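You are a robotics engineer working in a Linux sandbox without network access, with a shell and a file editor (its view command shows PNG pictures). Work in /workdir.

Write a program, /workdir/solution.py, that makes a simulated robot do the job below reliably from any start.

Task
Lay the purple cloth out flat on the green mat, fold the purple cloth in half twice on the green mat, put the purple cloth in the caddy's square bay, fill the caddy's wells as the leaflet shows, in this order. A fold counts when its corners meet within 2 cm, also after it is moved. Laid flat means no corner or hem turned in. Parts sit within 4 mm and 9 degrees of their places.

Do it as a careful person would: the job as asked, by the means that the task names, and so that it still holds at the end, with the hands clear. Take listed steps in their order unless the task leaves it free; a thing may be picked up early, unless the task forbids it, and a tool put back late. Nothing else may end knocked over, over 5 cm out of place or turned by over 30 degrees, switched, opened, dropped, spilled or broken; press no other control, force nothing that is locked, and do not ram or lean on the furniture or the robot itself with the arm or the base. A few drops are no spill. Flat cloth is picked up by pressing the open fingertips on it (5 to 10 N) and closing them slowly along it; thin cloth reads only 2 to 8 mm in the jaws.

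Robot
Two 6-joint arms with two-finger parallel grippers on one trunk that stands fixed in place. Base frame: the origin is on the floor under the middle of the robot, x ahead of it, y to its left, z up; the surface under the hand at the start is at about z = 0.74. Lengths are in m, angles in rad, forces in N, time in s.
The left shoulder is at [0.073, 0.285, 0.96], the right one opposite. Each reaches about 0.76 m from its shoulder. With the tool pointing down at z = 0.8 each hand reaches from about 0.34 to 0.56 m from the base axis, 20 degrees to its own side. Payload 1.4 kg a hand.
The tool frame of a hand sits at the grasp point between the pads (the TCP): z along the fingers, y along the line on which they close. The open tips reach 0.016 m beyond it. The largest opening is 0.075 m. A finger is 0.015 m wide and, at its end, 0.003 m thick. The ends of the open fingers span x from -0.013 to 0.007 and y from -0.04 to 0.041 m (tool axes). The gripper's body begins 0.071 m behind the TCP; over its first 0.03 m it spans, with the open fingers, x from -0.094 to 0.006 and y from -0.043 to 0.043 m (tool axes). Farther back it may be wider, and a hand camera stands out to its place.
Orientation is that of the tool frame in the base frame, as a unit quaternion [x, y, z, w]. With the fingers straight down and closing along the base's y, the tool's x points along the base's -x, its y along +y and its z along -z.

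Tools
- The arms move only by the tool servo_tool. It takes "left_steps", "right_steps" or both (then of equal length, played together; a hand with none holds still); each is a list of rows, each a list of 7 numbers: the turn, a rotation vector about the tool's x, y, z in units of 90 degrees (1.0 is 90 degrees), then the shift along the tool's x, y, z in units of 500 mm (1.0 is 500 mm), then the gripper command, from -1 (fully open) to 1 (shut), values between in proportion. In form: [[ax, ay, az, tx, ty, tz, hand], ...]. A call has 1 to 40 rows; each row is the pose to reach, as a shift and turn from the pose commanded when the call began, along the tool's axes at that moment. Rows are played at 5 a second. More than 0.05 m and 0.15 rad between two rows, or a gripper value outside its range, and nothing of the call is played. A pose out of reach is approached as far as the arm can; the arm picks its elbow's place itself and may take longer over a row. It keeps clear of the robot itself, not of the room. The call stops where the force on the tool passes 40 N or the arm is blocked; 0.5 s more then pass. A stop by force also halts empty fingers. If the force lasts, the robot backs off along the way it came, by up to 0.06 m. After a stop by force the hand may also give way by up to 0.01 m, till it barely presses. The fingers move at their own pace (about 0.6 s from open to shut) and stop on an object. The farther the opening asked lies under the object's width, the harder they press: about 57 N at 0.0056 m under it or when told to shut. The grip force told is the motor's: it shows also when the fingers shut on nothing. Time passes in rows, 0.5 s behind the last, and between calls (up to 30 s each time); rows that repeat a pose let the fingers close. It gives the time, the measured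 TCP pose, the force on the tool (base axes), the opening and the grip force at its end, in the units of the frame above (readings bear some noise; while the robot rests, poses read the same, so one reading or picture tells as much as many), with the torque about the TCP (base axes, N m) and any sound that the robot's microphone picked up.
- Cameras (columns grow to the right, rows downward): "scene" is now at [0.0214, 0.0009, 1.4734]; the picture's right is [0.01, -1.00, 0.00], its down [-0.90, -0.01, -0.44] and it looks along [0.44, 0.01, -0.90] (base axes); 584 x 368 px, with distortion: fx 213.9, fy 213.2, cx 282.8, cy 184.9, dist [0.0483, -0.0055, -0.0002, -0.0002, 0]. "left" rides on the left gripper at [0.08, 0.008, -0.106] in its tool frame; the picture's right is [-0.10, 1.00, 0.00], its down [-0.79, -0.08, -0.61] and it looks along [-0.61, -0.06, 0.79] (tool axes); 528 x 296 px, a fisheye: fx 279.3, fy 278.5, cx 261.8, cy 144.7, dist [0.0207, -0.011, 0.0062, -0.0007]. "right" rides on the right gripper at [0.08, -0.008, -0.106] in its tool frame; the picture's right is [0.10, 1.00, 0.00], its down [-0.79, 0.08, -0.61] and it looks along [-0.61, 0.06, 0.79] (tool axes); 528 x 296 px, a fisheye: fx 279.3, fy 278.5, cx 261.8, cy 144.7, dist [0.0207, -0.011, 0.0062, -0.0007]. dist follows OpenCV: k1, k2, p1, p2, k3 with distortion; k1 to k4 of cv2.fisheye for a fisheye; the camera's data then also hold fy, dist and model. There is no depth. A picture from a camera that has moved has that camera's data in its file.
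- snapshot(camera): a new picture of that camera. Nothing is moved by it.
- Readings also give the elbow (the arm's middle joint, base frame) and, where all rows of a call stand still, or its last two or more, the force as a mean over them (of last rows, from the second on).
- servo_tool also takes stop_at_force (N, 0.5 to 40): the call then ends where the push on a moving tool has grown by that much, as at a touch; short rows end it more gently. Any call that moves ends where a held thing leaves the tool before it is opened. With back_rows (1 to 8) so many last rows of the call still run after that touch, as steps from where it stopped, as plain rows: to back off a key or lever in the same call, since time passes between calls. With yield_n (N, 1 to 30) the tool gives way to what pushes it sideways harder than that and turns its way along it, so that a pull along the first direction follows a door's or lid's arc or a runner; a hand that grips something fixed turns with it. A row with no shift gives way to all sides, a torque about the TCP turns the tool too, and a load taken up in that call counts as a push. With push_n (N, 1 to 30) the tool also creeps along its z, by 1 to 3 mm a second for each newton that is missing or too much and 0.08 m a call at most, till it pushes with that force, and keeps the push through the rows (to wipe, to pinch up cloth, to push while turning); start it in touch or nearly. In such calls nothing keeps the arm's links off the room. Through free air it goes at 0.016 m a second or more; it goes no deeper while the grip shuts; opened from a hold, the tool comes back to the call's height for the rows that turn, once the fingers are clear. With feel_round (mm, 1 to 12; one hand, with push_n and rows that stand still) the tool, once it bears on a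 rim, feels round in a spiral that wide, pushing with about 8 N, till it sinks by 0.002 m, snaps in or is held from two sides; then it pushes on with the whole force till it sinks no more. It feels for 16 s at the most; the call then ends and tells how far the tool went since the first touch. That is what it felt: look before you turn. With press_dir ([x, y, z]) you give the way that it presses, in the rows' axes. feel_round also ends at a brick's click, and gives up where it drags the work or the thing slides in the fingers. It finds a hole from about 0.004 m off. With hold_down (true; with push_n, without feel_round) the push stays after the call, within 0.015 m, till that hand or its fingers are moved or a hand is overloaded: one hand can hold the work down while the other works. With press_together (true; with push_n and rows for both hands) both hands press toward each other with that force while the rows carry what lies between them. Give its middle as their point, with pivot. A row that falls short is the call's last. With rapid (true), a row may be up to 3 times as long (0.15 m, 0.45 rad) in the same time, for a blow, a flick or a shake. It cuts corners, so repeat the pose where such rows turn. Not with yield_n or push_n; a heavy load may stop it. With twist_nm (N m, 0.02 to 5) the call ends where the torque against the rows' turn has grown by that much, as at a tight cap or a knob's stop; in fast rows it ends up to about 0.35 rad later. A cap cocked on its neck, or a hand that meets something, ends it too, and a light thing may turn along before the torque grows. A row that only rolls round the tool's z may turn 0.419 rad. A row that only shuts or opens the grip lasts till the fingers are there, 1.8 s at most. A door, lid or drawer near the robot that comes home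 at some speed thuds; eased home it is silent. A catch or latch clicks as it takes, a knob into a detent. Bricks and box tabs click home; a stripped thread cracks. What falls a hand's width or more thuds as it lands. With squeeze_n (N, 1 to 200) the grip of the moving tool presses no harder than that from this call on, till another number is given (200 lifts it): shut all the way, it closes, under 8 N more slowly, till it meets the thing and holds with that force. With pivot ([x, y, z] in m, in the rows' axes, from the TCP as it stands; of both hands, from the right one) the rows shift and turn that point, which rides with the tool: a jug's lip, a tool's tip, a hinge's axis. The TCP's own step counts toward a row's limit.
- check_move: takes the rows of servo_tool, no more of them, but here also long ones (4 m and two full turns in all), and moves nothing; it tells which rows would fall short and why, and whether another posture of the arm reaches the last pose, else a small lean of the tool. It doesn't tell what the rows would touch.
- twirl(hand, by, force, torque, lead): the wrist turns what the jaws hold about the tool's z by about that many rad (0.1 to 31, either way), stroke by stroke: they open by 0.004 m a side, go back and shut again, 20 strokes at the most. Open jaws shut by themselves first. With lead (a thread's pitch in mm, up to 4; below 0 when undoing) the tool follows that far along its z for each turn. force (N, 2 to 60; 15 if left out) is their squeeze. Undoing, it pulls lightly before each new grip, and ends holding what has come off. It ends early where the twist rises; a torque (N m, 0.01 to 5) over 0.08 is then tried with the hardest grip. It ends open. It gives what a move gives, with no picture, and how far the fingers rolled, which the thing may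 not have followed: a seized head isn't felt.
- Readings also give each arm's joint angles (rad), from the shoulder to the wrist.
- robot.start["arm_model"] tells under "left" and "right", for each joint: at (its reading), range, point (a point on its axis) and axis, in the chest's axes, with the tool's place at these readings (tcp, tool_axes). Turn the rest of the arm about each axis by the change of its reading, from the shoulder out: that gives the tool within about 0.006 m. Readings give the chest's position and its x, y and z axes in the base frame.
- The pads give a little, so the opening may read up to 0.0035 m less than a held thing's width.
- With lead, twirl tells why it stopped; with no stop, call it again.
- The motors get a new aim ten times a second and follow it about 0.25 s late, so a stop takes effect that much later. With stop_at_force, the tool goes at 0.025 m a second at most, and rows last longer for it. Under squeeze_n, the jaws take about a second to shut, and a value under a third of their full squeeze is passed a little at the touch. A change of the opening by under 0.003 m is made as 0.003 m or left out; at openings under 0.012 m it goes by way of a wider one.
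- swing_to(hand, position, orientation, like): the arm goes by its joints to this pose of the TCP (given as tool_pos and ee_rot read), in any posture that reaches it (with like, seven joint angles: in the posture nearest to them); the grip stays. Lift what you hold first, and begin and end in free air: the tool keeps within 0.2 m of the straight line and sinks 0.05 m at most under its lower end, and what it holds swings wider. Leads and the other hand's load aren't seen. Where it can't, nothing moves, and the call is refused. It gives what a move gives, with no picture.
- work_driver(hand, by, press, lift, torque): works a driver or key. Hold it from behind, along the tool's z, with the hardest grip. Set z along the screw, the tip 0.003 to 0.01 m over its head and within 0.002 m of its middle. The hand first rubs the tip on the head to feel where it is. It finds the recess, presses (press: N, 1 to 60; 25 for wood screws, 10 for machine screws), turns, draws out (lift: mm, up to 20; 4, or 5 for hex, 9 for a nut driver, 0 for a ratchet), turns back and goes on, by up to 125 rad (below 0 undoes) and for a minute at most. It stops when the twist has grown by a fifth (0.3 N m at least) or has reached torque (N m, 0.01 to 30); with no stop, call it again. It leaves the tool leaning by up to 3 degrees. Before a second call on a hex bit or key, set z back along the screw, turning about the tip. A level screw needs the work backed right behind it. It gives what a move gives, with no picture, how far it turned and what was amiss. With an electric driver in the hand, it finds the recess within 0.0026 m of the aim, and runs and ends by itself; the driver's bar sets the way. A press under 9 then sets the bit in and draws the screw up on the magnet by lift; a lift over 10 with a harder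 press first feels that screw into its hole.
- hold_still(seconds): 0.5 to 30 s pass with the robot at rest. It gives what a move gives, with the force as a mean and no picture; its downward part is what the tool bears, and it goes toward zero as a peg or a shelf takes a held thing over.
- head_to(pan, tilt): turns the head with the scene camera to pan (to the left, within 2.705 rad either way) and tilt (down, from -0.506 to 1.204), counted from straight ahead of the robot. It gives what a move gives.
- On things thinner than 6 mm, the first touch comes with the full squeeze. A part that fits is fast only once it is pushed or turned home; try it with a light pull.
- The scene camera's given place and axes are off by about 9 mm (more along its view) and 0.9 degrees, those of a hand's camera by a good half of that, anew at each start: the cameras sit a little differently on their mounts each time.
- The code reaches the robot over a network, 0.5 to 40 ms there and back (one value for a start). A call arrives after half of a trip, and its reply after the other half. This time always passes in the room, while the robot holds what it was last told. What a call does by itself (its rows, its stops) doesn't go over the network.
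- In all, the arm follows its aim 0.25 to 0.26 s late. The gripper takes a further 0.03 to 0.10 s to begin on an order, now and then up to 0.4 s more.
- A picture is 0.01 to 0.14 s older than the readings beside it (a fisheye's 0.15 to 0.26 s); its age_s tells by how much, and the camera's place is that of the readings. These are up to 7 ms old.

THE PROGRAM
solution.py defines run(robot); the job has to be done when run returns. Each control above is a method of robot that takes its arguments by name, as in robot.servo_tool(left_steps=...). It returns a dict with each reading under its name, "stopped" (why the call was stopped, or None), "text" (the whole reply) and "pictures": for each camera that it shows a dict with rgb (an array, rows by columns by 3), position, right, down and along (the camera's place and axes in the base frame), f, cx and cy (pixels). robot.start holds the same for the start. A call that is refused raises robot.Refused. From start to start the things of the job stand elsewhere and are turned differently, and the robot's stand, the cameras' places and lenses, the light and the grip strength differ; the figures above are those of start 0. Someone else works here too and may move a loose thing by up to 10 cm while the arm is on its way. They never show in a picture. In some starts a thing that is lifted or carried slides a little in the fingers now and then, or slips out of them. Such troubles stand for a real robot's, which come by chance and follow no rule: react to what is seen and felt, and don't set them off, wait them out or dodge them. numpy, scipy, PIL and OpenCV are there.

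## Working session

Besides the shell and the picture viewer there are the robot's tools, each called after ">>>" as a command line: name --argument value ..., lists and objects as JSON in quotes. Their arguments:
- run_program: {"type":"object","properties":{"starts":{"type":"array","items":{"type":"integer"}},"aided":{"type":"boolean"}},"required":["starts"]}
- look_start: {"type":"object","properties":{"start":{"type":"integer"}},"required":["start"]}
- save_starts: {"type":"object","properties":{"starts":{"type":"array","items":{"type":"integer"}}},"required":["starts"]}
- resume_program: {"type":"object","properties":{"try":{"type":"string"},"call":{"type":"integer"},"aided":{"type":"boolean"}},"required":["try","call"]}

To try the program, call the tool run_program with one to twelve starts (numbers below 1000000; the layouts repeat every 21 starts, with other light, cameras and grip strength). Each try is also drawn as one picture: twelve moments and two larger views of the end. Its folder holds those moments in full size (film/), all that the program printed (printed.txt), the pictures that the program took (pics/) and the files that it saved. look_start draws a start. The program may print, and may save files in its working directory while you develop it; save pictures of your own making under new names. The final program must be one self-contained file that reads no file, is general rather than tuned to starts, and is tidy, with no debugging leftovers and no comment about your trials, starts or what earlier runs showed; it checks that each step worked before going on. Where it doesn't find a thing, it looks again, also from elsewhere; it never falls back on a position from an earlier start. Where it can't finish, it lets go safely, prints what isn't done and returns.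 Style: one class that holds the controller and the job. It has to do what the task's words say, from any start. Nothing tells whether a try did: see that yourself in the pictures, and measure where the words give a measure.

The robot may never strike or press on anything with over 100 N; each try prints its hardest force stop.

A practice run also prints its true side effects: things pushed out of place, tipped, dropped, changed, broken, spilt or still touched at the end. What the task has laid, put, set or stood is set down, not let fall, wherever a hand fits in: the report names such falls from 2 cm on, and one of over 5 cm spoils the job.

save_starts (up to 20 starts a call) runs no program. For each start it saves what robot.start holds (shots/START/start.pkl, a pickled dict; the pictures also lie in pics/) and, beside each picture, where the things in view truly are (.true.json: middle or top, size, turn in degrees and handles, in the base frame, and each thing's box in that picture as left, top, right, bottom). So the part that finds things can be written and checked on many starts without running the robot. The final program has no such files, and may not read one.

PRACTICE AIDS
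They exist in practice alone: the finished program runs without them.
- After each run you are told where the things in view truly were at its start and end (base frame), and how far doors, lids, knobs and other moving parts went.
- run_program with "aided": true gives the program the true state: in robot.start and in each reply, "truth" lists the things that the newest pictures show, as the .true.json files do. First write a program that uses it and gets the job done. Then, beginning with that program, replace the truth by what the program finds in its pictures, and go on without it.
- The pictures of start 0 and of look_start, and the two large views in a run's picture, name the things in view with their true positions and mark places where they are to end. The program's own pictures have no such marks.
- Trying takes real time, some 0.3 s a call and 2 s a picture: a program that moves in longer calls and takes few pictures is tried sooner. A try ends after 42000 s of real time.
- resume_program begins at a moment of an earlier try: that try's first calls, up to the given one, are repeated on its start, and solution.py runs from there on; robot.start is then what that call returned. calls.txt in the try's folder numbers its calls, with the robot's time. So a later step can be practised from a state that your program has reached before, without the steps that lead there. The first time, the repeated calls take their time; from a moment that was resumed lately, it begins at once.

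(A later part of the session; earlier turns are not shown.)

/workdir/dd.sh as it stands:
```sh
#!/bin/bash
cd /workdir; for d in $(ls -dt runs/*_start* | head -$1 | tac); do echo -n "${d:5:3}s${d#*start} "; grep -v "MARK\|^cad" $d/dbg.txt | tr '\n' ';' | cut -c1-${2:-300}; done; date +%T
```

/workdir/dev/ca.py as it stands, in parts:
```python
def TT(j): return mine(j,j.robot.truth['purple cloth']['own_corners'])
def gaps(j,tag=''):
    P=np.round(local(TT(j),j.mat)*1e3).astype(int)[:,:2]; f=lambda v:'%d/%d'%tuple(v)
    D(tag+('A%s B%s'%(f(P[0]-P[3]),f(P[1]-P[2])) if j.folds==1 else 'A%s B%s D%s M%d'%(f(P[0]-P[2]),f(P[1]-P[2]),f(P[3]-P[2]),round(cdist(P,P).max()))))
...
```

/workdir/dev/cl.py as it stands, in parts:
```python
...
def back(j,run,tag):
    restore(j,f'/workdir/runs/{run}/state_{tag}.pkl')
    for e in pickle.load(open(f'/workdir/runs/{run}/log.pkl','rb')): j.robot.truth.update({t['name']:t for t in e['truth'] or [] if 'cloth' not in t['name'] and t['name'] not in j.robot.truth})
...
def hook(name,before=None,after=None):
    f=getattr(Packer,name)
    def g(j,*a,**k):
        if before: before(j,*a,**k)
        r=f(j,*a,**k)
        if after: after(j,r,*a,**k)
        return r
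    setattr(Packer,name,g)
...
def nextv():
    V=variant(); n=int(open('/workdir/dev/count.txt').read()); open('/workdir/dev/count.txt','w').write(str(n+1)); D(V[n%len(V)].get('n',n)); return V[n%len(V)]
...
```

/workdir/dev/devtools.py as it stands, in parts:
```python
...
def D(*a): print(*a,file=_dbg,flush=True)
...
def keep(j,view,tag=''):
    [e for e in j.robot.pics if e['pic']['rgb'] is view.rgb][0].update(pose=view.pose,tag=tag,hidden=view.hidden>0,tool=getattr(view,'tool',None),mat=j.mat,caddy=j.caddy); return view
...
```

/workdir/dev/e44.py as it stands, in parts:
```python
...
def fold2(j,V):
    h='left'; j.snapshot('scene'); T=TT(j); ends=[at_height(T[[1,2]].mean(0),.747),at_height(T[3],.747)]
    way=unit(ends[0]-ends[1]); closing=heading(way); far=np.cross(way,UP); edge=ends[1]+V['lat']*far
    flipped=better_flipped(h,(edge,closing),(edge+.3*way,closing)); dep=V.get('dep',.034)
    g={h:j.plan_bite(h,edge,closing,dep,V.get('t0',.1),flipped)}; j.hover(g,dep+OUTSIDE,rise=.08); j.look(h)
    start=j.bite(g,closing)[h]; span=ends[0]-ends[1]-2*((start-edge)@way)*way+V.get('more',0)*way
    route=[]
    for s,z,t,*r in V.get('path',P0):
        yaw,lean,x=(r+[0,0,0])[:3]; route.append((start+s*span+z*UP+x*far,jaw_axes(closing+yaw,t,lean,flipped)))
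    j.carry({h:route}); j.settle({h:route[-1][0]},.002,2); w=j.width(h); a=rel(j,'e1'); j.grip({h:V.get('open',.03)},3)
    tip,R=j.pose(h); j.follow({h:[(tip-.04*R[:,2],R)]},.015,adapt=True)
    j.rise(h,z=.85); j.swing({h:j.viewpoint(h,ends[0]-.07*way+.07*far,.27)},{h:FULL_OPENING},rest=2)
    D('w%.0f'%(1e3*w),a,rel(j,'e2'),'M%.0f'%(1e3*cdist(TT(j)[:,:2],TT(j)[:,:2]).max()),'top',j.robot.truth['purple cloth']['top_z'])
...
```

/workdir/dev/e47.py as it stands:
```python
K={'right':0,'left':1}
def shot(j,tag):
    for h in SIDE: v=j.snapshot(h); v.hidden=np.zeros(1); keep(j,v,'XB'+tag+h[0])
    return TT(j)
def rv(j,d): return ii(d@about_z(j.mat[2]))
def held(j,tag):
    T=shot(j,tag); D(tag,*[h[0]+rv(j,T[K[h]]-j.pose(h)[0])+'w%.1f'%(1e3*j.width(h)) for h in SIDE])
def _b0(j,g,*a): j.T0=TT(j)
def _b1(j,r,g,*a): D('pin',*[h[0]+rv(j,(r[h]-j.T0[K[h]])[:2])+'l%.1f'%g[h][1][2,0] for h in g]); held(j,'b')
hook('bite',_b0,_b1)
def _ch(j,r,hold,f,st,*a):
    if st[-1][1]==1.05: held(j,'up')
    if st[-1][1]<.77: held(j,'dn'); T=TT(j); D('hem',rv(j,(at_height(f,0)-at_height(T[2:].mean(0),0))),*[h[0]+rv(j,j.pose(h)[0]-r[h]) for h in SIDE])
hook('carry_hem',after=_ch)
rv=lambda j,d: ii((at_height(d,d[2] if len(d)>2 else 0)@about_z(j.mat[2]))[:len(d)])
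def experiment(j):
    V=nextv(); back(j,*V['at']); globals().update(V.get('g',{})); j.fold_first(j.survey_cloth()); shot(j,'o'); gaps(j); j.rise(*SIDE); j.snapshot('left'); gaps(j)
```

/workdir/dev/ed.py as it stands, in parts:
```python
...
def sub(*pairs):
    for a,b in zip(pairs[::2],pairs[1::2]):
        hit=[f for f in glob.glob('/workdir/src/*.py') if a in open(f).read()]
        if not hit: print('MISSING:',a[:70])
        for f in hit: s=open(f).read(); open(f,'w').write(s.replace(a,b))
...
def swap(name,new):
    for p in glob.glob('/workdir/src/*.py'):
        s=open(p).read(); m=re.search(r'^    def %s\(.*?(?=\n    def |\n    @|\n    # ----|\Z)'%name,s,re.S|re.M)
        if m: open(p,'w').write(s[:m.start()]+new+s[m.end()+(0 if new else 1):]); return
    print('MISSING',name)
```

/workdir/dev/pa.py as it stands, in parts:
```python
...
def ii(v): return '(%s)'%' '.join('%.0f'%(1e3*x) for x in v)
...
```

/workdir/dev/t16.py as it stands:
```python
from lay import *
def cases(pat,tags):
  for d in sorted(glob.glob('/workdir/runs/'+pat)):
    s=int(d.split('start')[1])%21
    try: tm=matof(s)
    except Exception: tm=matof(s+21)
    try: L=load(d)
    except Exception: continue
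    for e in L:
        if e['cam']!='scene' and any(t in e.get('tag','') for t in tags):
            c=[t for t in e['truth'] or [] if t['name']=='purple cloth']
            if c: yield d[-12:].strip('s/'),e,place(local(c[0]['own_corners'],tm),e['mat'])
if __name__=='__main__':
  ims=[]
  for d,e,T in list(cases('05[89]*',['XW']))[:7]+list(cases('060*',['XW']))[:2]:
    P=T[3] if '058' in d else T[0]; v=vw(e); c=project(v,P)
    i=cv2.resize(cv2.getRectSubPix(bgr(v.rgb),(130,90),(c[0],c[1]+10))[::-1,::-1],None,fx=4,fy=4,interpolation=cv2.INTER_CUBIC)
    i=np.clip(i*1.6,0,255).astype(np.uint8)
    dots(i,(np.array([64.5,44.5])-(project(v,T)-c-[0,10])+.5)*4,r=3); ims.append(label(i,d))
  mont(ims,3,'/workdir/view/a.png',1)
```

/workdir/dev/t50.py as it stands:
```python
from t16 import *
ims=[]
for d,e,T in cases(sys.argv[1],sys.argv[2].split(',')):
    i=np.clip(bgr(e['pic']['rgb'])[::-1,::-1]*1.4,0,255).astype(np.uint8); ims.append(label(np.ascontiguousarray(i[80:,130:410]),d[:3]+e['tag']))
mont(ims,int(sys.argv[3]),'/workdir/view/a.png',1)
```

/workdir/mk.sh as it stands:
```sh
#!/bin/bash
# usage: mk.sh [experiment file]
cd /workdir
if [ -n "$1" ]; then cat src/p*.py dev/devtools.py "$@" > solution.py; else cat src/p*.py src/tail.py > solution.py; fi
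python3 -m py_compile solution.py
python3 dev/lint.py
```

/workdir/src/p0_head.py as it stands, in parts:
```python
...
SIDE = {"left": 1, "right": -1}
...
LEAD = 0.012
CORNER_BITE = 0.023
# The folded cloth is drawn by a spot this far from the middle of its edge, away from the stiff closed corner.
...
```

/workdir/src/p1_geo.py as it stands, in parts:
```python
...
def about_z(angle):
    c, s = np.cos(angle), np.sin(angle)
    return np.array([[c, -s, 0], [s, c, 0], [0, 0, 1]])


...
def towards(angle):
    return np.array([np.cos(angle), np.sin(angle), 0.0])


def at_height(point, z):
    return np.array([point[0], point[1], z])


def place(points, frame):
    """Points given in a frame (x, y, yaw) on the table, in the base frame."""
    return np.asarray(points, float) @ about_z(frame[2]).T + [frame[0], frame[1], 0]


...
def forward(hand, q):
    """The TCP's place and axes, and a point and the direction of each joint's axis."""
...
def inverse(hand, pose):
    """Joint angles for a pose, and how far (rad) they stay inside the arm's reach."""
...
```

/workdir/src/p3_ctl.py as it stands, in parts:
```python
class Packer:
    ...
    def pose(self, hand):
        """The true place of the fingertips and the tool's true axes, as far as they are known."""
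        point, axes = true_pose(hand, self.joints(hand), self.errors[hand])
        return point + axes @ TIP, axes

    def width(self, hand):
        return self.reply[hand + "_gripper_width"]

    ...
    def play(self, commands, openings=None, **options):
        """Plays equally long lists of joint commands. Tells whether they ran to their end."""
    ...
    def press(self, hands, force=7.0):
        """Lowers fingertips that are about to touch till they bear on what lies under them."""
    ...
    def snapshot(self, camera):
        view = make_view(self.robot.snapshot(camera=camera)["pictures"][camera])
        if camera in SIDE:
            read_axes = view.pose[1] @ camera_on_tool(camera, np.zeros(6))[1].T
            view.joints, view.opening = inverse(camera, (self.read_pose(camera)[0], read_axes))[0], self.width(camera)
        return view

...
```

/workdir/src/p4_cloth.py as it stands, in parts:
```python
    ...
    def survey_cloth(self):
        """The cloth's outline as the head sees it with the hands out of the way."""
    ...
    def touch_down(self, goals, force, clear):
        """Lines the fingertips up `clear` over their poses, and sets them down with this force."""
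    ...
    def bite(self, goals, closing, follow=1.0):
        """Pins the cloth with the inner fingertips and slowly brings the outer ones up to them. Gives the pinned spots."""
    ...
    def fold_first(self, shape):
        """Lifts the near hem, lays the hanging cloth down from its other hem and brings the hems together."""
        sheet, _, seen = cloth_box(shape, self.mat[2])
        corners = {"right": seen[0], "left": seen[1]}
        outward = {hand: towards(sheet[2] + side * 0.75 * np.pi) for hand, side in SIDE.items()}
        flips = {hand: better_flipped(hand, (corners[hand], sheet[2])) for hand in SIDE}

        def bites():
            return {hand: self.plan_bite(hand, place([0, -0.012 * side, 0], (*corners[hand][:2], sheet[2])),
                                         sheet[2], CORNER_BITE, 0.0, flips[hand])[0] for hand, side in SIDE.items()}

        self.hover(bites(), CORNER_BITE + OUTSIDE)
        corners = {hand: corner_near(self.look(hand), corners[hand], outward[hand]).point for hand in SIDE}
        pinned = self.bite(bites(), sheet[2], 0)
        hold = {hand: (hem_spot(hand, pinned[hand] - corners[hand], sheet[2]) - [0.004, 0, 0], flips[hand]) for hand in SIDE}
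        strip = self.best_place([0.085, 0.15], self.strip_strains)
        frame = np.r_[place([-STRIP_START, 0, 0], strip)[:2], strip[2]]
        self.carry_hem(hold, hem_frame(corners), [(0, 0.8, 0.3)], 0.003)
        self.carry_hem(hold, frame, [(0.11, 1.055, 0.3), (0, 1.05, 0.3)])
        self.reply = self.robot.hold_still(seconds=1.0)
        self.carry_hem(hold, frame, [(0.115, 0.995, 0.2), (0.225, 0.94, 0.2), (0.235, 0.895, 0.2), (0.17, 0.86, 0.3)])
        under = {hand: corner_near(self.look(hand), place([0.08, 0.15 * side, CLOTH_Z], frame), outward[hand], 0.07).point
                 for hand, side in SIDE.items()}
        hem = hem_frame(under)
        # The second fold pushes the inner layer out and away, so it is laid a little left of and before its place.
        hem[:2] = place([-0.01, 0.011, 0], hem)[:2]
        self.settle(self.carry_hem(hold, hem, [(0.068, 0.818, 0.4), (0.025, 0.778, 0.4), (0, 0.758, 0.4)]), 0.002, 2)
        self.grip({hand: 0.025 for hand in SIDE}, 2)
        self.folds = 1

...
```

```bash
cd /workdir && sed -i "s/V.get('t0',.1),flipped)}/V.get('t0',.1),flipped)[0]}/" dev/e44.py && grep -n "plan_bite" dev/e45.py dev/e47.py dev/e48.py; echo 0 > dev/count.txt; ./mk.sh dev/cl.py dev/pa.py dev/ca.py dev/e44.py; cat src/p3_ctl.py; cat dev/e46.py; cat dev/ca.py | head -60
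```

```text
dev/e45.py:8:    goal={h:j.plan_bite(h,edge,closing,V['dep'],0.2,flipped)}; j.hover(goal,V['dep']+OUTSIDE); j.bite(goal,closing); D(rel(j,'b',h),'w%.0f'%(1e3*j.width(h)))
dev/e48.py:10:        g=lambda:{h:j.plan_bite(h,T[K[h]]-s*l/1e3*lat,yaw,dep/1e3,tilt,fl[h])[0] for h,s in SIDE.items()}

class Packer:
    """Controls the two arms and does the job with them."""

    def __init__(self, robot):
        self.robot = robot
        self.reply = robot.start
        self.command = {hand: self.joints(hand) for hand in SIDE}
        self.adrift = set(SIDE)
        self.opening = {hand: FULL_OPENING for hand in SIDE}
        self.errors = {hand: np.zeros(len(ARM_SPREAD)) for hand in SIDE}
        self.mount = {hand: camera_on_tool(hand, np.zeros(6)) for hand in SIDE}
        self.sightings = {hand: [] for hand in SIDE}
        self.scene_change = np.zeros(6)
        self.pan = self.gaze = None
        self.mat = self.sheet = None
        self.caddy = None
        self.folds = 0
        self.poses, self.held = {}, {}
        self.seated, self.ruled_out = [], []

    # ---- Moving the arms ---------------------------------------------------------------
    def read_pose(self, hand):
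        return (np.array(self.reply[hand + "_tool_pos"], float),
                Rotation.from_quat(self.reply[hand + "_ee_rot"]).as_matrix())

    def joints(self, hand):
        return inverse(hand, self.read_pose(hand))[0]

    def pose(self, hand):
        """The true place of the fingertips and the tool's true axes, as far as they are known."""
        point, axes = true_pose(hand, self.joints(hand), self.errors[hand])
        return point + axes @ TIP, axes

    def width(self, hand):
        return self.reply[hand + "_gripper_width"]

    def solve(self, hand, pose):
        """The joint readings at which the fingertips are truly at `pose`, and the reach left over."""
        goal = reading = pose[0] - pose[1] @ TIP, pose[1]
        for _ in range(3):
            q = inverse(hand, reading)[0]
            read, true = forward(hand, q), true_pose(hand, q, self.errors[hand])
            reading = goal[0] + read[0] - true[0], read[1] @ true[1].T @ goal[1]
        return inverse(hand, reading)

    def reach(self, hand, tip, axes, spare=0.08, give=0.0):
        """The pose with the fingertips at `tip` that the arm can take with the least change of `axes`.

        Where no axes will do, the tips may fall short by up to `give`.
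        """
        q = self.solve(hand, (tip, axes))[0]
        read, true = forward(hand, q), true_pose(hand, q, self.errors[hand])
        across, stretch = towards(bearing(hand, tip) - np.pi / 2), unit(np.cross(axes[:, 2], tip - arm_base(hand)))
        for lean, hinge in product(np.arange(0, 1.5, 0.02), (stretch, -across, across, towards(np.pi / 2))):
            trial = turn(lean * hinge) @ axes
            for _ in range(2):
                q, margin = inverse(hand, (tip - trial @ TIP + read[0] - true[0], read[1] @ true[1].T @ trial))
                trial = trial @ about_z(SIDE[hand] * (q[5] - np.clip(q[5], -MOST_ROLL, MOST_ROLL)))
            if margin > spare - 0.05 and self.solve(hand, (tip, trial))[1] > spare:
                return tip, trial
        if give > 0:
            return self.reach(hand, tip + 0.006 * unit(arm_base(hand) + [0.3, 0, 0] - tip), axes, spare, give - 0.006)
        raise Trouble(f"the {hand} hand cannot reach {np.round(tip, 2).tolist()}")

    def choose(self, hand, options, opening, moved=(), room=(-1, 0.004)):
        """The cheapest of these options (cost, poses, ...) whose poses the arm reaches with room for fingers and hand."""
        for option in sorted(options, key=lambda option: option[0]):
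            if all(inverse(hand, (pose[0] - pose[1] @ TIP, pose[1]))[1] > -0.2 and self.solve(hand, pose)[1] > 0.1
                   and np.greater(self.clearance(pose, opening, moved), room).all() for pose in option[1]):
                return option[1:]
        raise Trouble(f"the {hand} hand has no pose with enough room")

    def play(self, commands, openings=None, **options):
        """Plays equally long lists of joint commands. Tells whether they ran to their end."""
        count = len(next(iter(commands.values())))
        table = {hand: np.c_[np.r_[[self.command[hand]], rows],
                             np.r_[self.opening[hand],
                                   np.broadcast_to((openings or {}).get(hand, self.opening[hand]), count)]]
                 for hand, rows in commands.items()}
        strides = np.zeros(count)
        for hand, rows in table.items():
            poses = [forward(hand, row)[:2] for row in rows]
            strides = np.maximum(strides, [stride(a, b, 0.047, 0.142) for a, b in zip(poses, poses[1:])])
        times = np.concatenate([np.linspace(i, i + 1, int(size) + 2)[1:] for i, size in enumerate(strides)])
        for chunk in np.array_split(times, (len(times) + 39) // 40):
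            steps = {}
            for hand, rows in table.items():
                point, axes, _ = forward(hand, self.command[hand])
                rows = np.array([np.interp(chunk, np.arange(count + 1), column) for column in rows.T]).T
                steps[hand + "_steps"] = [
                    np.r_[turn_of(axes.T @ pose[1]) / (np.pi / 2), axes.T @ (pose[0] - point) / 0.5,
                          np.clip(1 - 2 * row[6] / FULL_OPENING, -1, 1)].tolist()
                    for row, pose in ((row, forward(hand, row)) for row in rows)]
                self.command[hand], self.opening[hand] = rows[-1, :6], rows[-1, 6]
            self.reply = self.robot.servo_tool(**steps, **options)
            cut_short = self.reply["stopped"] or any("out of reach" in key for key in self.reply)
            if cut_short or "push_n" in options:
                self.command.update({hand: self.joints(hand) for hand in commands})
                self.adrift |= set(commands)
            if cut_short:
                return False
        return True

    def drive(self, paths, openings=None, rest=0, **options):
        """Takes the joints along their paths, leading each by as much as its friction holds it back."""
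        commands = {}
        for hand, path in paths.items():
            last = self.joints(hand)
            lead, commands[hand] = self.command[hand] - last, []
            limits = np.clip(lead, -1.7 * JOINT_LAG, -JOINT_LAG), np.clip(lead, JOINT_LAG, 1.7 * JOINT_LAG)
            for q in list(path) + [path[-1]] * rest:
                lead, last = np.clip(lead + 3 * (q - last), *limits), q
                commands[hand].append(q + lead)
        return self.play(commands, openings, **options)

    def follow(self, routes, step=0.03, openings=None, rest=0, adapt=False, **options):
        """Moves the fingertips in straight lines, the hands passing their n-th poses together.

        With `adapt` the hands lean and roll away from the given axes where their reach calls for it.
        """
        paths, last = {hand: [] for hand in routes}, {hand: self.pose(hand) for hand in routes}
        for stage in zip(*routes.values()):
            goals = dict(zip(routes, stage))
            count = 1 + int(max(stride(last[hand], goals[hand], step, min(0.12, 6 * step)) for hand in goals))
            for hand, goal in goals.items():
                poses = [between(last[hand], goal, (i + 1) / count) for i in range(count)]
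                paths[hand] += [self.solve(hand, self.reach(hand, *pose, give=0.03) if adapt else pose)[0]
                                for pose in poses]
            last = goals
        return self.drive(paths, openings, rest, **options)

    def swing(self, goals, openings=None, rest=0):
        """Moves the hands through free air, each joint turning evenly."""
        ends = {hand: (self.joints(hand), self.solve(hand, goal)[0]) for hand, goal in goals.items()}
        count = 1
        for hand in goals:
            poses = [forward(hand, q)[:2] for q in np.linspace(*ends[hand], 9)]
            count = max(count, 1 + int(8 * max(stride(a, b, 0.045, 0.135) for a, b in zip(poses, poses[1:]))))
        return self.drive({hand: np.linspace(*ends[hand], count + 1)[1:] for hand in goals}, openings, rest)

    def settle(self, goals, tolerance=0.0015, tries=3):
        """Works off what the joints' friction leaves between the fingertips and their goal points."""
        for _ in range(tries):
            commands = {}
            for hand, goal in goals.items():
                miss, (point, axes), q = goal - self.pose(hand)[0], self.read_pose(hand), self.joints(hand)
                if np.linalg.norm(miss) > tolerance:
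                    change = inverse(hand, (point + miss, axes))[0] - q
                    slack = np.maximum(JOINT_LAG - np.sign(change) * (self.command[hand] - q), 0)
                    commands[hand] = [self.command[hand] + change + 0.8 * slack * np.clip(change / 0.002, -1, 1)]
            if not commands or not self.play(commands):
                return

    def press(self, hands, force=7.0):
        """Lowers fingertips that are about to touch till they bear on what lies under them."""
        heights = {hand: np.inf for hand in hands}
        for _ in range(8):
            commands = {}
            for hand, before in heights.items():
                heights[hand], push = self.pose(hand)[0][2], self.reply[hand + "_force"][2]
                if push < force or (push < 2 * force and before - heights[hand] > 0.0012):
                    point, axes, _ = forward(hand, self.command[hand])
                    depth = np.clip(0.0015 * (force - push), 0.003, 0.008)
                    commands[hand] = [inverse(hand, (point - depth * UP, axes))[0]]
            if not commands or not self.play(commands):
                return

    def grip(self, openings, rows=1, **options):
        widths = {hand: np.linspace(self.opening[hand], end, rows + 1)[1:] for hand, end in openings.items()}
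        return self.play({hand: [self.command[hand]] * rows for hand in openings}, widths, **options)

    def rise(self, *hands, z=0.9):
        """Lifts the hands clear, and there pins down any command that a stop has left unknown."""
        poses = {hand: self.pose(hand) for hand in hands}
        routes = {hand: [(at_height(tip, z), axes)] for hand, (tip, axes) in poses.items() if tip[2] < z - 0.01}
        if routes:
            self.follow(routes, 0.03, adapt=True)
        for hand in sorted(self.adrift & set(hands)):
            q = self.joints(hand)
            with suppress(self.robot.Refused):
                self.reply = self.robot.swing_to(
                    hand=hand, position=list(self.reply[hand + "_tool_pos"]),
                    orientation=list(self.reply[hand + "_ee_rot"]), like=list(self.reply[hand + "_joint angles"]))
                self.command[hand] = q
                self.adrift.remove(hand)

    def park(self, *hands):
        """Takes the hands out of the scene camera's sight."""
        hands = hands or tuple(SIDE)
        self.rise(*hands)
        self.swing({hand: (arm_base(hand) + [0.02, 0.23 * SIDE[hand], 0.015], tool_axes(1.48 * SIDE[hand], 0.1))
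                    for hand in hands}, {hand: FULL_OPENING for hand in hands})

    # ---- Looking -----------------------------------------------------------------------
    def snapshot(self, camera):
        view = make_view(self.robot.snapshot(camera=camera)["pictures"][camera])
        if camera in SIDE:
            read_axes = view.pose[1] @ camera_on_tool(camera, np.zeros(6))[1].T
            view.joints, view.opening = inverse(camera, (self.read_pose(camera)[0], read_axes))[0], self.width(camera)
        return view

    def landmarks(self, eye, things):
        edges = mat_edges(self.mat) if "mat" in things else []
        if "caddy" in things and np.linalg.norm(eye[:2] - self.caddy[:2]) < 0.42:
            edges += caddy_edges(self.caddy, eye, self.seated)
        return edges

    def turn_head(self, pan):
        if pan != self.pan:
            self.robot.head_to(pan=float(pan), tilt=1.0)
            self.reply, self.pan = self.robot.hold_still(seconds=0.5), pan

    def scene(self, aside=0.0):
        """A picture from the head, registered on the mat."""
        self.turn_head(self.gaze + aside)
        view = self.snapshot("scene")
        given = view.pose

        def pose_for(change):
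            return compose(given, nudged((np.zeros(3), np.eye(3)), self.scene_change + change))

        change, _, count = fit_edges(view, pose_for, lambda eye: mat_edges(self.mat),
                                     np.array([0.002] * 3 + [0.004] * 3), (4, 2.5))
        view.pose = pose_for(change if count > 30 else np.zeros(6))
        return view

    def look(self, hand, things=("mat", "caddy")):
        """A picture from a resting hand, registered on the edges of these things."""
        self.reply = self.robot.hold_still(seconds=0.5)
        view = self.snapshot(hand)
        self.register(hand, view, things)
        return view

    def register(self, hand, view, things, coarse=False):
        """Finds the hand's true pose from its picture, and learns the arm's errors from it."""
        mount = self.mount[hand]
        tool, fingers = true_pose(hand, view.joints, self.errors[hand]), hand_mask(view, mount, view.opening)
        view.pose = compose(tool, mount)
        view.hidden = np.max([fingers] + [part_mask(view, part, compose(tool, (foot + TIP, axes))) for part, (foot, axes) in self.held.items()]
                             + [part_mask(view, part, pose) / 2 for part, pose in self.poses.items() if part not in self.held], 0)
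        spread, reaches, rings = np.array([0.003] * 3 + [0.007] * 3), (7, 4, 2.5), 1 if "mat" in things else 2
        if coarse:
            spread, reaches, rings = np.array([0.015] * 3 + [0.05] * 3), (45, 30, 18, 10, 6, 3, 2.5), 0
        change, weight, view.support = search_edges(view, lambda change: compose(nudged(tool, change), mount),
                                                    lambda eye: self.landmarks(eye, things), spread, reaches, rings)
        view.tool, view.hidden = nudged(tool, change), fingers
        view.pose = compose(view.tool, mount)
        if view.support >= 25:
            certainty = np.linalg.inv(4 * np.linalg.inv(weight + np.diag(spread ** -2.0) / 50)
                                      + np.diag([0.0008] * 3 + [0.002] * 3) ** 2)
            self.sightings[hand].append((view.joints, view.tool, np.linalg.cholesky(certainty).T))
            self.fit_arm(hand)

    def fit_arm(self, hand):
        """Fits the arm's errors to its sightings, most closely in postures like the last one."""
        errors, last = self.errors[hand], self.sightings[hand][-1][0]
        for _ in range(3):
            slopes, misses = [np.diag(1 / ARM_SPREAD)], [-errors / ARM_SPREAD]
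            for q, seen, weight in self.sightings[hand][-40:]:
                pose, slope = true_pose(hand, q, errors, slopes=True)
                miss = weight @ np.r_[seen[0] - pose[0], turn_of(seen[1] @ pose[1].T)]
                trust = 1 / np.sqrt(1 + miss @ miss / 12) / np.hypot(1, np.linalg.norm(q - last) / 0.3)
                slopes.append(trust * weight @ slope)
                misses.append(trust * miss)
            errors = errors + np.linalg.lstsq(np.concatenate(slopes), np.concatenate(misses), rcond=None)[0]
        self.errors[hand] = errors

    def viewpoint(self, hand, target, away=0.3, roll=0.0, lowest=0.865, slant=0.0):
        """A reachable pose from which the hand's camera sees `target` just clear of the fingertips."""
        facing, (eye, lens) = bearing(hand, target), self.mount[hand]
        sight, options = unit(lens @ [0, -0.27, 1]), []
        for swivel, lean in product((0, 0.5, -0.5, 1, -1), np.arange(-0.7, 0.75, 0.05)):
            axes = tool_axes(facing, lean, roll + swivel)
            cost = abs(np.arccos(-(axes @ sight)[2]) - slant) + abs(swivel)
            options += [(cost + 3 * extra, (target - axes @ (eye + (away + extra) * sight - TIP), axes))
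                        for extra in np.arange(0, 0.2, 0.02)]
        for _, pose in sorted(options, key=lambda option: option[0]):
            if pose[0][2] >= lowest and distance(hand, pose[0]) > 0.15 and inverse(hand, (pose[0] - pose[1] @ TIP, pose[1]))[1] > 0.25:
                return pose
        raise Trouble(f"the {hand} hand cannot look at {np.round(target, 2).tolist()}")

    def find_mat(self):
        """Turns the head till the mat is found, then centres it between mat and caddy."""
        for pan in (0.0, 0.6, -0.6):
            self.turn_head(pan)
            view = self.snapshot("scene")
            steps = np.arange(-1.0, 1.0, 0.004)
            points = grid((0, 0, 0), steps[steps > 0.05], steps, MAT_Z)
            green = cv2.morphologyEx((sample(view.green, project(view, points)) > 0.5).astype(np.uint8),
                                     cv2.MORPH_OPEN, np.ones((5, 5), np.uint8))
            count, labels, stats, _ = cv2.connectedComponentsWithStats(green)
            if count < 2 or stats[1:, 4].max() * 0.004 ** 2 < 0.08:
                continue
            patch = points[labels == 1 + stats[1:, 4].argmax()]
            yaw = wrap(np.radians(cv2.minAreaRect(patch[:, :2].astype(np.float32))[2]), np.pi / 2)
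            square = local(patch, (0, 0, yaw))
            middle = place([square[:, 0].max() - MAT_HALF, square[:, 1].min() + MAT_HALF, 0], (0, 0, yaw))
            self.mat = np.r_[middle[:2], yaw]
            self.gaze = heading(place([0, -0.2, TABLE_Z], self.mat))
            self.turn_head(self.gaze)
            view = self.snapshot("scene")
            given, frame = view.pose, self.mat

            def pose_for(change):
                eye, axes = compose(given, nudged((np.zeros(3), np.eye(3)), change))
                moved = frame + change[6:]
                return place(local(eye, moved), frame), about_z(-change[8]) @ axes

            change, _, count = fit_edges(view, pose_for, lambda eye: mat_edges(frame),
                                         np.array([0.007] * 3 + [0.01] * 3 + [0.05, 0.05, 0.1]), (12, 7, 4, 2.5))
            if count > 60:
                self.mat, self.scene_change = frame + change[6:], change[:6]
                return
        raise Trouble("the green mat is not to be seen")

    def calibrate(self, hand):
        """Learns how the camera sits on the hand and how the arm errs, from views of the mat."""
        corner = place([-0.08, -0.1 if hand == "left" else -0.22, MAT_Z], self.mat)
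        shots = [(corner, 0.36, 0.0, 0.6), (corner, 0.36, 1.0, 0.6), (corner, 0.36, -1.0, 0.6),
                 (place([0.18, -0.2, MAT_Z], self.mat), 0.3, 0.0, 0.8),
                 (place([0.16, 0.16 if hand == "left" else -0.2, MAT_Z], self.mat), 0.3, 0.5 * SIDE[hand], 0.5),
                 (place([-0.15, -0.2, MAT_Z], self.mat), 0.3, -0.4, 0.3)]
        views = []
        for target, away, roll, slant in shots:
            with suppress(Trouble):
                pose = self.viewpoint(hand, target, away, roll, 0.885, slant)
                self.swing({hand: pose}, {hand: 0.0 if len(views) % 2 else FULL_OPENING}, rest=2)
                views.append(self.snapshot(hand))
        shift, spread = np.zeros(6), np.array([0.004] * 3 + [0.006] * 3)
        for reach in (22, 12, 6, 3, 2):
            matches = [(view, *match_edges(view, finger_edges(view.opening), reach, camera_on_tool(hand, shift)))
                       for view in views]

            def misfit(trial):
                mount = camera_on_tool(hand, trial)
                return np.concatenate([((project(view, points, mount) - pixels) * normals).sum(1) * 4 / reach
                                       for view, points, pixels, normals in matches] + [trial / spread])

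            shift = least_squares(misfit, shift, loss="soft_l1", x_scale=spread).x
        self.mount[hand] = camera_on_tool(hand, shift)
        for coarse in (True, True, False):
            self.sightings[hand] = []
            for view in views:
                self.register(hand, view, ("mat",), coarse)
        if len(self.sightings[hand]) < 3:
            raise Trouble(f"the {hand} hand's camera does not find the mat")
def _pb(j,r,h,e,c,d,t,f,on=()):
    if on: D(h[0]+'%.1f'%r[0][1][2,0])
hook('plan_bite',after=_pb)
def experiment(j):
    if j.reply['t']>1:
        V=nextv(); back(j,*V['at']); j.folds=V.get('folds',j.folds); lf=j.lay_flat; j.lay_flat=lambda: (setattr(j,'lay_flat',lf),j.survey_cloth())[1]
    else: begin(j)
    j.pack_cloth(); bayshot(j)
def TT(j): return mine(j,j.robot.truth['purple cloth']['own_corners'])
def gaps(j,tag=''):
    P=np.round(local(TT(j),j.mat)*1e3).astype(int)[:,:2]; f=lambda v:'%d/%d'%tuple(v)
    D(tag+('A%s B%s'%(f(P[0]-P[3]),f(P[1]-P[2])) if j.folds==1 else 'A%s B%s D%s M%d'%(f(P[0]-P[2]),f(P[1]-P[2]),f(P[3]-P[2]),round(cdist(P,P).max()))))
def _sc(j,s):
    keep(j,s.view,'Xc%d'%j.folds); n=j.robot.n; pickle.dump(state(j),open(f'state_{n}.pkl','wb')); z=cloth_box(s,j.mat[2])[1]; c=j.robot.truth['purple cloth']; T=TT(j)
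    if c['lies_open']>.6: D('@%d'%n,'open',c['lies_open'],'s%.0f'%(1e3*np.linalg.norm(T-np.roll(T,1,0),axis=1).min())+('' if j.lies_flat(s) else ' NOTFLAT'))
    elif j.folds: gaps(j,'@%d '%n+('' if j.looks_folded(s) else 'ODD%s%.2f '%(ii(z),s.area/z.prod())))
hook('survey_cloth',after=_sc)
hook('pull_corner',before=lambda j,h,c,s: D('pull%d'%h+ii((s@about_z(j.mat[2]))[:2])))
def begin(j):
    j.park(); j.find_mat(); true_mat(j); TC(j)
    for h in SIDE: j.calibrate(h); j.park(h)
    j.survey_table(); j.sheet=j.best_place([.15,.15],j.sheet_strains)
def bayshot(j):
    h='right'; j.rise(h); j.swing({h:j.viewpoint(h,place([.02,.061,.76],j.caddy),.3)},{h:FULL_OPENING}); keep(j,j.look(h),'XBay')
    D('C'+ii(local(TT(j)[2],j.caddy)[:2]-BAY_MIDDLE),'top',j.robot.truth['purple cloth']['top_z'])
```

>>> resume_program --try "099_start61" --call 139 --aided true

```text
start 61: the program ran to its end; ended at 281 s after 25 calls; force stops 0; side effects: none; picture: runs/107_start61/film.png
truly, at the start (base frame, m): purple cloth middle [0.477, 0.059, 0.749], its own corners [[0.584, 0.065, 0.762], [0.306, -0.009, 0.766], [0.357, 0.016, 0.748], [0.594, 0.184, 0.743]], 43% lying open; green mat top [0.352, 0.326, 0.741], turned -55.0 degrees; caddy's square bay top [0.651, -0.049, 0.745], turned -55.0 degrees; wax tin middle [0.549, -0.165, 0.76], turned -64.0 degrees; chrome paste tin middle [0.569, -0.356, 0.76], turned 127.0 degrees; alloy polish bottle middle [0.506, -0.255, 0.782], turned -2.0 degrees; touch-up paint bottle middle [0.423, -0.13, 0.77], turned 67.0 degrees; visor spray bottle middle [0.578, -0.227, 0.785], turned 84.0 degrees; saddle soap bottle middle [0.474, -0.201, 0.78], turned 53.0 degrees; spoke brush middle [0.474, -0.079, 0.777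], turned 132.0 degrees
truly, at the end (base frame, m):
```

>>> resume_program --try "099_start61" --call 139 --aided true

```text
start 61: the program ran to its end; ended at 280 s after 25 calls; force stops 0; side effects: none; picture: runs/108_start61/film.png
truly, at the start (base frame, m): purple cloth middle [0.477, 0.059, 0.749], its own corners [[0.584, 0.065, 0.762], [0.306, -0.009, 0.766], [0.357, 0.016, 0.748], [0.594, 0.184, 0.743]], 43% lying open; green mat top [0.352, 0.326, 0.741], turned -55.0 degrees; caddy's square bay top [0.651, -0.049, 0.745], turned -55.0 degrees; wax tin middle [0.549, -0.165, 0.76], turned -64.0 degrees; chrome paste tin middle [0.569, -0.356, 0.76], turned 127.0 degrees; alloy polish bottle middle [0.506, -0.255, 0.782], turned -2.0 degrees; touch-up paint bottle middle [0.423, -0.13, 0.77], turned 67.0 degrees; visor spray bottle middle [0.578, -0.227, 0.785], turned 84.0 degrees; saddle soap bottle middle [0.474, -0.201, 0.78], turned 53.0 degrees; spoke brush middle [0.474, -0.079, 0.777], turned 132.0 degrees
truly, at the end (base frame, m):
```

>>> resume_program --try "099_start61" --call 139 --aided true

```text
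start 61: the program ran to its end; ended at 286 s after 25 calls; force stops 0; side effects: none; picture: runs/109_start61/film.png
truly, at the start (base frame, m): purple cloth middle [0.477, 0.059, 0.749], its own corners [[0.584, 0.065, 0.762], [0.306, -0.009, 0.766], [0.357, 0.016, 0.748], [0.594, 0.184, 0.743]], 43% lying open; green mat top [0.352, 0.326, 0.741], turned -55.0 degrees; caddy's square bay top [0.651, -0.049, 0.745], turned -55.0 degrees; wax tin middle [0.549, -0.165, 0.76], turned -64.0 degrees; chrome paste tin middle [0.569, -0.356, 0.76], turned 127.0 degrees; alloy polish bottle middle [0.506, -0.255, 0.782], turned -2.0 degrees; touch-up paint bottle middle [0.423, -0.13, 0.77], turned 67.0 degrees; visor spray bottle middle [0.578, -0.227, 0.785], turned 84.0 degrees; saddle soap bottle middle [0.474, -0.201, 0.78], turned 53.0 degrees; spoke brush middle [0.474, -0.079, 0.777], turned 132.0 degrees
truly, at the end (base frame, m):
```

>>> resume_program --try "099_start61" --call 139 --aided true

```text
start 61: the program ran to its end; ended at 291 s after 26 calls; force stops 0; side effects: none; picture: runs/110_start61/film.png
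truly, at the start (base frame, m): purple cloth middle [0.477, 0.059, 0.749], its own corners [[0.584, 0.065, 0.762], [0.306, -0.009, 0.766], [0.357, 0.016, 0.748], [0.594, 0.184, 0.743]], 43% lying open; green mat top [0.352, 0.326, 0.741], turned -55.0 degrees; caddy's square bay top [0.651, -0.049, 0.745], turned -55.0 degrees; wax tin middle [0.549, -0.165, 0.76], turned -64.0 degrees; chrome paste tin middle [0.569, -0.356, 0.76], turned 127.0 degrees; alloy polish bottle middle [0.506, -0.255, 0.782], turned -2.0 degrees; touch-up paint bottle middle [0.423, -0.13, 0.77], turned 67.0 degrees; visor spray bottle middle [0.578, -0.227, 0.785], turned 84.0 degrees; saddle soap bottle middle [0.474, -0.201, 0.78], turned 53.0 degrees; spoke brush middle [0.474, -0.079, 0.777], turned 132.0 degrees
truly, at the end (base frame, m):
```

```bash
cd /workdir && ./dd.sh 4; cd dev; python3 t50.py '1??*' XBe1,XBe2 4
```

```text
107s61 lowfin;w4 e1 A-17/-16 B-4/9 D0/-6 e2 A-17/-16 B-4/9 D-2/-8 M28 top 0.782;
108s61 lowarc;w4 e1 A-26/-12 B-3/5 D-2/-13 e2 A-26/-13 B-3/5 D-6/-15 M30 top 0.785;
109s61 l60;w4 e1 A-4/14 B-5/6 D35/-54 e2 A-7/14 B-5/6 D-8/3 M16 top 0.776;
110s61 d24;w2 e1 A-13/-9 B-5/6 D-43/-64 e2 A-14/-9 B-5/6 D-43/-64 M80 top 0.774;
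13:00:02
```

View /workdir/view/a.png

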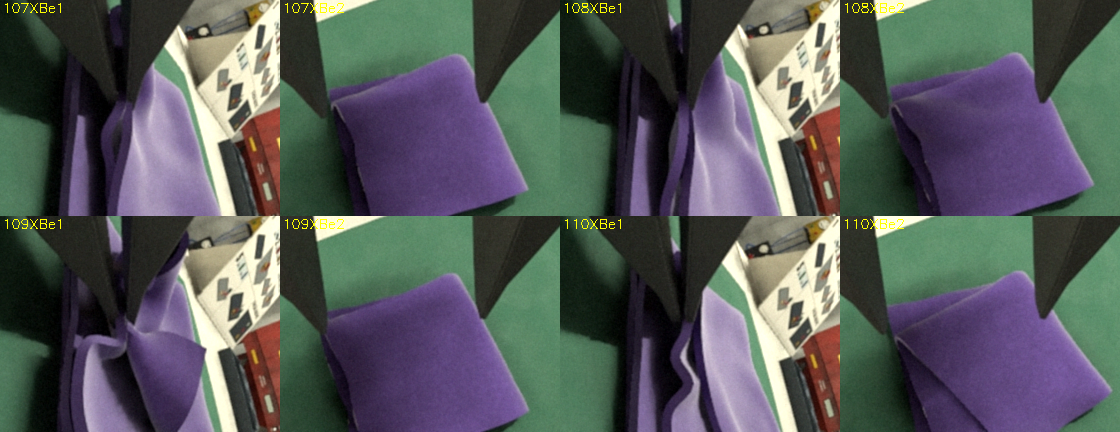

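```bash
cd /workdir && grep -n -A9 "^def hem_spot\|^def hem_frame\|^def jaw_axes\|^def better_flipped" src/p1_geo.py src/p2_vis.py | cut -d- -f3- | cut -c1-170; cat dev/e47.py; cat dev/cl.py | head -50; cat dev/ed.py; grep -n -A16 "^def corner_near\|^def outer_corner\|^def cloth_box\|^def cloth_near" src/p2_vis.py | cut -d- -f2- | cut -c1-170
```

```text
src/p1_geo.py:55:def hem_frame(corners):
    """The frame at the middle of a hem, with y from its right to its left corner."""
    return np.r_[(corners["left"] + corners["right"])[:2] / 2, heading(corners["left"] - corners["right"]) - np.pi / 2]


src/p1_geo.py:60:def hem_spot(hand, offset, facing):
    """The spot that lies at `offset` from a hem's corner, as seen from the hem's middle (x into the cloth)."""
    x, y, _ = offset @ about_z(facing)
    return np.array([x, y + SIDE[hand] * CLOTH_SIDE / 2, 0])


def towing_track(start, trailing, end, oversteer):
    """Stations (x, y, heading of the tail) for towing the folded cloth down the y axis so that it arrives straight."""
    head, track = at_height(start, 0), []
    tail = head + TOWED_LENGTH * towards(trailing)

src/p1_geo.py:83:def jaw_axes(closing, tilt=0.0, lean=0.0, flipped=False):
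    """Fingers down and closing along the heading `closing`, their tips tilted that way and leaning across it."""
    return about_z(closing - np.pi / 2) @ about_x(tilt) @ about_y(-lean) @ about_z(np.pi * flipped) @ DOWN


def holding_pose(foot, height, facing, lean):
    """The fingertips' pose with the pads round an upright part, this high over its foot."""
    axes = tool_axes(facing, lean)
    return foot + height * UP + axes @ [0.003, 0, 0.01], axes


src/p1_geo.py:123:def better_flipped(hand, *stations):
    """Whether the hand rolls less over these (point, closing heading) pairs when it is turned half round."""
    rolls = np.unwrap([closing - np.pi / 2 - bearing(hand, point) for point, closing in stations])
    return abs(wrap((rolls.min() + rolls.max()) / 2)) > np.pi / 2


def forward(hand, q):
    """The TCP's place and axes, and a point and the direction of each joint's axis."""
    side, base = SIDE[hand], arm_base(hand)
    axes = about_z(-side * q[0])
K={'right':0,'left':1}
def shot(j,tag):
    for h in SIDE: v=j.snapshot(h); v.hidden=np.zeros(1); keep(j,v,'XB'+tag+h[0])
    return TT(j)
def rv(j,d): return ii(d@about_z(j.mat[2]))
def held(j,tag):
    T=shot(j,tag); D(tag,*[h[0]+rv(j,T[K[h]]-j.pose(h)[0])+'w%.1f'%(1e3*j.width(h)) for h in SIDE])
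def _b0(j,g,*a): j.T0=TT(j)
def _b1(j,r,g,*a): D('pin',*[h[0]+rv(j,(r[h]-j.T0[K[h]])[:2])+'l%.1f'%g[h][1][2,0] for h in g]); held(j,'b')
hook('bite',_b0,_b1)
def _ch(j,r,hold,f,st,*a):
    if st[-1][1]==1.05: held(j,'up')
    if st[-1][1]<.77: held(j,'dn'); T=TT(j); D('hem',rv(j,(at_height(f,0)-at_height(T[2:].mean(0),0))),*[h[0]+rv(j,j.pose(h)[0]-r[h]) for h in SIDE])
hook('carry_hem',after=_ch)
rv=lambda j,d: ii((at_height(d,d[2] if len(d)>2 else 0)@about_z(j.mat[2]))[:len(d)])
def experiment(j):
    V=nextv(); back(j,*V['at']); globals().update(V.get('g',{})); j.fold_first(j.survey_cloth()); shot(j,'o'); gaps(j); j.rise(*SIDE); j.snapshot('left'); gaps(j)
import glob
def M(j,x,y,z=.742): return place([x,y,z],j.mat)
def mm(j,P): return np.round(local(P,j.mat)*1e3).astype(int).tolist()
def rep(j,h,tag=''):
    R=j.pose(h)[1]
    D(tag,h,'tip',mm(j,j.pose(h)[0]),'w %.1f'%(1e3*j.width(h)),'F',j.reply[h+'_force'],'y_z %.2f x_z %.2f'%(R[2,1],R[2,0]),'n',j.robot.n)
def variant(): return eval(open('/workdir/dev/variant.txt').read())
def back(j,run,tag):
    restore(j,f'/workdir/runs/{run}/state_{tag}.pkl')
    for e in pickle.load(open(f'/workdir/runs/{run}/log.pkl','rb')): j.robot.truth.update({t['name']:t for t in e['truth'] or [] if 'cloth' not in t['name'] and t['name'] not in j.robot.truth})
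def tc(j,tag):
    c=j.robot.truth['purple cloth']; P=np.round(local(c['own_corners'],true_mat(j))*1e3).astype(int)
    D(tag,P.tolist(),'open',c['lies_open'],'top',c['top_z']); return P
def hook(name,before=None,after=None):
    f=getattr(Packer,name)
    def g(j,*a,**k):
        if before: before(j,*a,**k)
        r=f(j,*a,**k)
        if after: after(j,r,*a,**k)
        return r
    setattr(Packer,name,g)
def who(): return [f.name for f in traceback.extract_stack() if f.name not in('g','<lambda>','who','look','scene','<dictcomp>','<listcomp>')][-1]
hook('look',after=lambda j,v,h,*a,**k: keep(j,v,who()+' '+h[0]+str(j.robot.n)))
hook('scene',after=lambda j,v,*a,**k: keep(j,v,'scene'+str(j.robot.n)))
def nextv():
    V=variant(); n=int(open('/workdir/dev/count.txt').read()); open('/workdir/dev/count.txt','w').write(str(n+1)); D(V[n%len(V)].get('n',n)); return V[n%len(V)]
def gaps(j,tag):
    c=j.robot.truth['purple cloth']; P=np.round(local(c['own_corners'],true_mat(j))*1e3).astype(int)[:,:2]
    if tag=='f1': D(tag,'A-D',*(P[0]-P[3]),'B-C',*(P[1]-P[2]),'top',c['top_z'])
    else: D(tag,'C',*P[2],'A',*(P[0]-P[2]),'B',*(P[1]-P[2]),'D',*(P[3]-P[2]),'MAX',round(cdist(P,P).max()),'top',c['top_z'])
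import glob
def sub(*pairs):
    for a,b in zip(pairs[::2],pairs[1::2]):
        hit=[f for f in glob.glob('/workdir/src/*.py') if a in open(f).read()]
        if not hit: print('MISSING:',a[:70])
        for f in hit: s=open(f).read(); open(f,'w').write(s.replace(a,b))
def cut(a,z,b):
    hit=[f for f in glob.glob('/workdir/src/*.py') if a in open(f).read()]
    assert len(hit)==1,(a,hit); s=open(hit[0]).read(); i=s.index(a); k=s.index(z,i+1) if z else len(s)
    open(hit[0],'w').write(s[:i]+b+s[k:])
import re
def swap(name,new):
    for p in glob.glob('/workdir/src/*.py'):
        s=open(p).read(); m=re.search(r'^    def %s\(.*?(?=\n    def |\n    @|\n    # ----|\Z)'%name,s,re.S|re.M)
        if m: open(p,'w').write(s[:m.start()]+new+s[m.end()+(0 if new else 1):]); return
    print('MISSING',name)
249:def cloth_near(view, point, half=0.08):
    steps = np.arange(-half, half, 0.001)
    shape = cloth_shape(view, (point[0], point[1], 0), steps, steps, point[2])
    if shape is None:
        raise Trouble("the cloth is not where it was expected")
    return shape


257:def corner_near(view, point, outward, within=0.035):
    """The cloth's corner that points `outward` close to `point`."""
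    costs = [(np.linalg.norm(corner.point - point) + 0.3 * corner.share, corner)
             for corner in cloth_near(view, point).corners
             if corner.outward @ outward > 0.6 and np.linalg.norm(corner.point - point) < within]
    if not costs:
        raise Trouble("a corner of the cloth is not where it was expected")
    return min(costs, key=lambda entry: entry[0])[1]


267:def outer_corner(view, point, facing, side):
    """The near corner, on this side, of a box round all the layers that end close to `point`."""
    edge = local(cloth_near(view, point, 0.04).edge, (0, 0, facing))
    return place([np.percentile(edge[:, 0], 5), np.percentile(edge[:, 1], 50 + 45 * side), point[2]], (0, 0, facing))


def corner_at(corner, z):
    """The corner moved along its line of sight to another height."""
    ray = corner.point - corner.eye
    return corner._replace(point=corner.eye + ray * (z - corner.eye[2]) / ray[2])


279:def cloth_box(shape, yaw):
    """The smallest box round the cloth: its frame, its sides, and the cloth's own corners in it.

    The corners come in the order near right, near left, far left, far right.
    """
    turned = np.radians(cv2.minAreaRect(shape.edge[:, :2].astype(np.float32))[2])
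    yaw += wrap(turned - yaw, np.pi / 2)
    edge = local(shape.edge, (0, 0, yaw))
    frame = np.r_[place((edge.min(0) + edge.max(0)) / 2, (0, 0, yaw))[:2], yaw]
    corners = shape.edge[(edge[:, :2] @ [[-1, -1, 1, 1], [-1, 1, 1, -1]]).argmax(0)]
    return frame, np.ptp(edge[:, :2], axis=0), corners


def caddy_guess(view, mat):
    """The frame at which a slate-blue patch of the caddy's size stands out best from the table."""
    step, best = 0.004, (0.45, None)
    slate = ((view.value < 0.6) & (view.blue - view.red > 0.04) & (view.blue < 0.3) & (view.red > -0.25)).astype(np.float32)
```

```bash
cd /workdir && cat > /tmp/x.py <<'EOF'
import sys; sys.path.insert(0,'dev')
from ed import *
swap('bite','''    def bite(self, goals, closing):
        """Pins the cloth with the inner fingertips and slowly brings the outer ones up to them. Gives the pinned spots."""
        self.touch_down(goals, 7.0, 0.018)
        pinned = {}
        for _ in range(3):
            shares = np.r_[np.linspace(0, 1, 2 + int(max(map(self.width, goals)) / 0.007)), 1]
            commands = {}
            for hand in goals:
                tip, axes = self.pose(hand)
                slide = self.width(hand) / 2 * axes[:, 1] * np.sign(axes[:, 1] @ towards(closing))
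                pinned.setdefault(hand, tip + slide)
                point, axes, _ = forward(hand, self.command[hand])
                commands[hand] = [inverse(hand, (point + share * slide * [1, 1, 0] + LEAD * towards(closing), axes))[0] for share in shares]
            if self.play(commands, {hand: self.width(hand) * (1 - shares) for hand in goals}, squeeze_n=200):
                break
            self.opening.update({hand: self.width(hand) for hand in goals})
            self.press(goals)
        return pinned
''')
sub("sheet[2], CORNER_BITE, 0.0, flips[hand])","sheet[2], CORNER_BITE, 0.1, flips[hand])",
    "self.bite(bites(), sheet[2], 0)","self.bite(bites(), sheet[2])",
    "- [0.004, 0, 0], flips[hand])","- [0.014, 0, 0], flips[hand])",
    "CORNER_BITE = 0.023","CORNER_BITE = 0.032",
    """        # The second fold pushes the inner layer out and away, so it is laid a little left of and before its place.
        hem[:2] = place([-0.01, 0.011, 0], hem)[:2]
""","","-0.012 * side, 0]","-0.011 * side, 0]")
EOF
python3 /tmp/x.py; grep -n "CORNER_BITE" src/p0_head.py
cat > dev/e47.py <<'EOF'
K={'right':0,'left':1}
def shot(j,tag):
    for h in SIDE: v=j.snapshot(h); v.hidden=np.zeros(1); keep(j,v,'XB'+tag+h[0])
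    return TT(j)
def held(j,tag):
    T=shot(j,tag); D(tag,*[h[0]+rv(j,T[K[h]]-j.pose(h)[0])+'w%.1f'%(1e3*j.width(h)) for h in SIDE])
def _b1(j,r,g,*a): held(j,'b')
hook('bite',after=_b1)
def _ch(j,r,hold,f,st,*a):
    if st[-1][1]<.77: held(j,'dn'); T=TT(j); D('hem',rv(j,(at_height(f,0)-at_height(T[2:].mean(0),0))[:2]))
hook('carry_hem',after=_ch)
rv=lambda j,d: ii((at_height(d,d[2] if len(d)>2 else 0)@about_z(j.mat[2]))[:len(d)])
def experiment(j):
    V=nextv(); back(j,*V['at']); globals().update(V.get('g',{})); j.fold_first(j.survey_cloth()); shot(j,'o'); gaps(j); j.survey_cloth()
EOF
echo "[dict(n='',at=('099_start%d'%s,c)) for s,c in ((56,75),(59,78),(72,79),(66,74),(62,77),(57,78),(63,75),(55,76))]" > dev/variant.txt; echo 0 > dev/count.txt; ./mk.sh dev/cl.py dev/pa.py dev/ca.py dev/e47.py; ls runs/099_start{56,59,72}/state*
```

```text
83:CORNER_BITE = 0.032
runs/099_start56/state_111.pkl
runs/099_start56/state_113.pkl
runs/099_start56/state_145.pkl
runs/099_start56/state_178.pkl
runs/099_start56/state_211.pkl
runs/099_start56/state_245.pkl
runs/099_start56/state_279.pkl
runs/099_start56/state_313.pkl
runs/099_start56/state_42.pkl
runs/099_start56/state_75.pkl
runs/099_start56/state_end.pkl
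runs/099_start59/state_114.pkl
runs/099_start59/state_116.pkl
runs/099_start59/state_149.pkl
runs/099_start59/state_183.pkl
runs/099_start59/state_215.pkl
runs/099_start59/state_248.pkl
runs/099_start59/state_281.pkl
runs/099_start59/state_320.pkl
runs/099_start59/state_43.pkl
runs/099_start59/state_78.pkl
runs/099_start59/state_end.pkl
runs/099_start72/state_107.pkl
runs/099_start72/state_141.pkl
runs/099_start72/state_143.pkl
runs/099_start72/state_174.pkl
runs/099_start72/state_203.pkl
runs/099_start72/state_241.pkl
runs/099_start72/state_273.pkl
runs/099_start72/state_306.pkl
runs/099_start72/state_339.pkl
runs/099_start72/state_44.pkl
runs/099_start72/state_79.pkl
runs/099_start72/state_93.pkl
runs/099_start72/state_end.pkl
```

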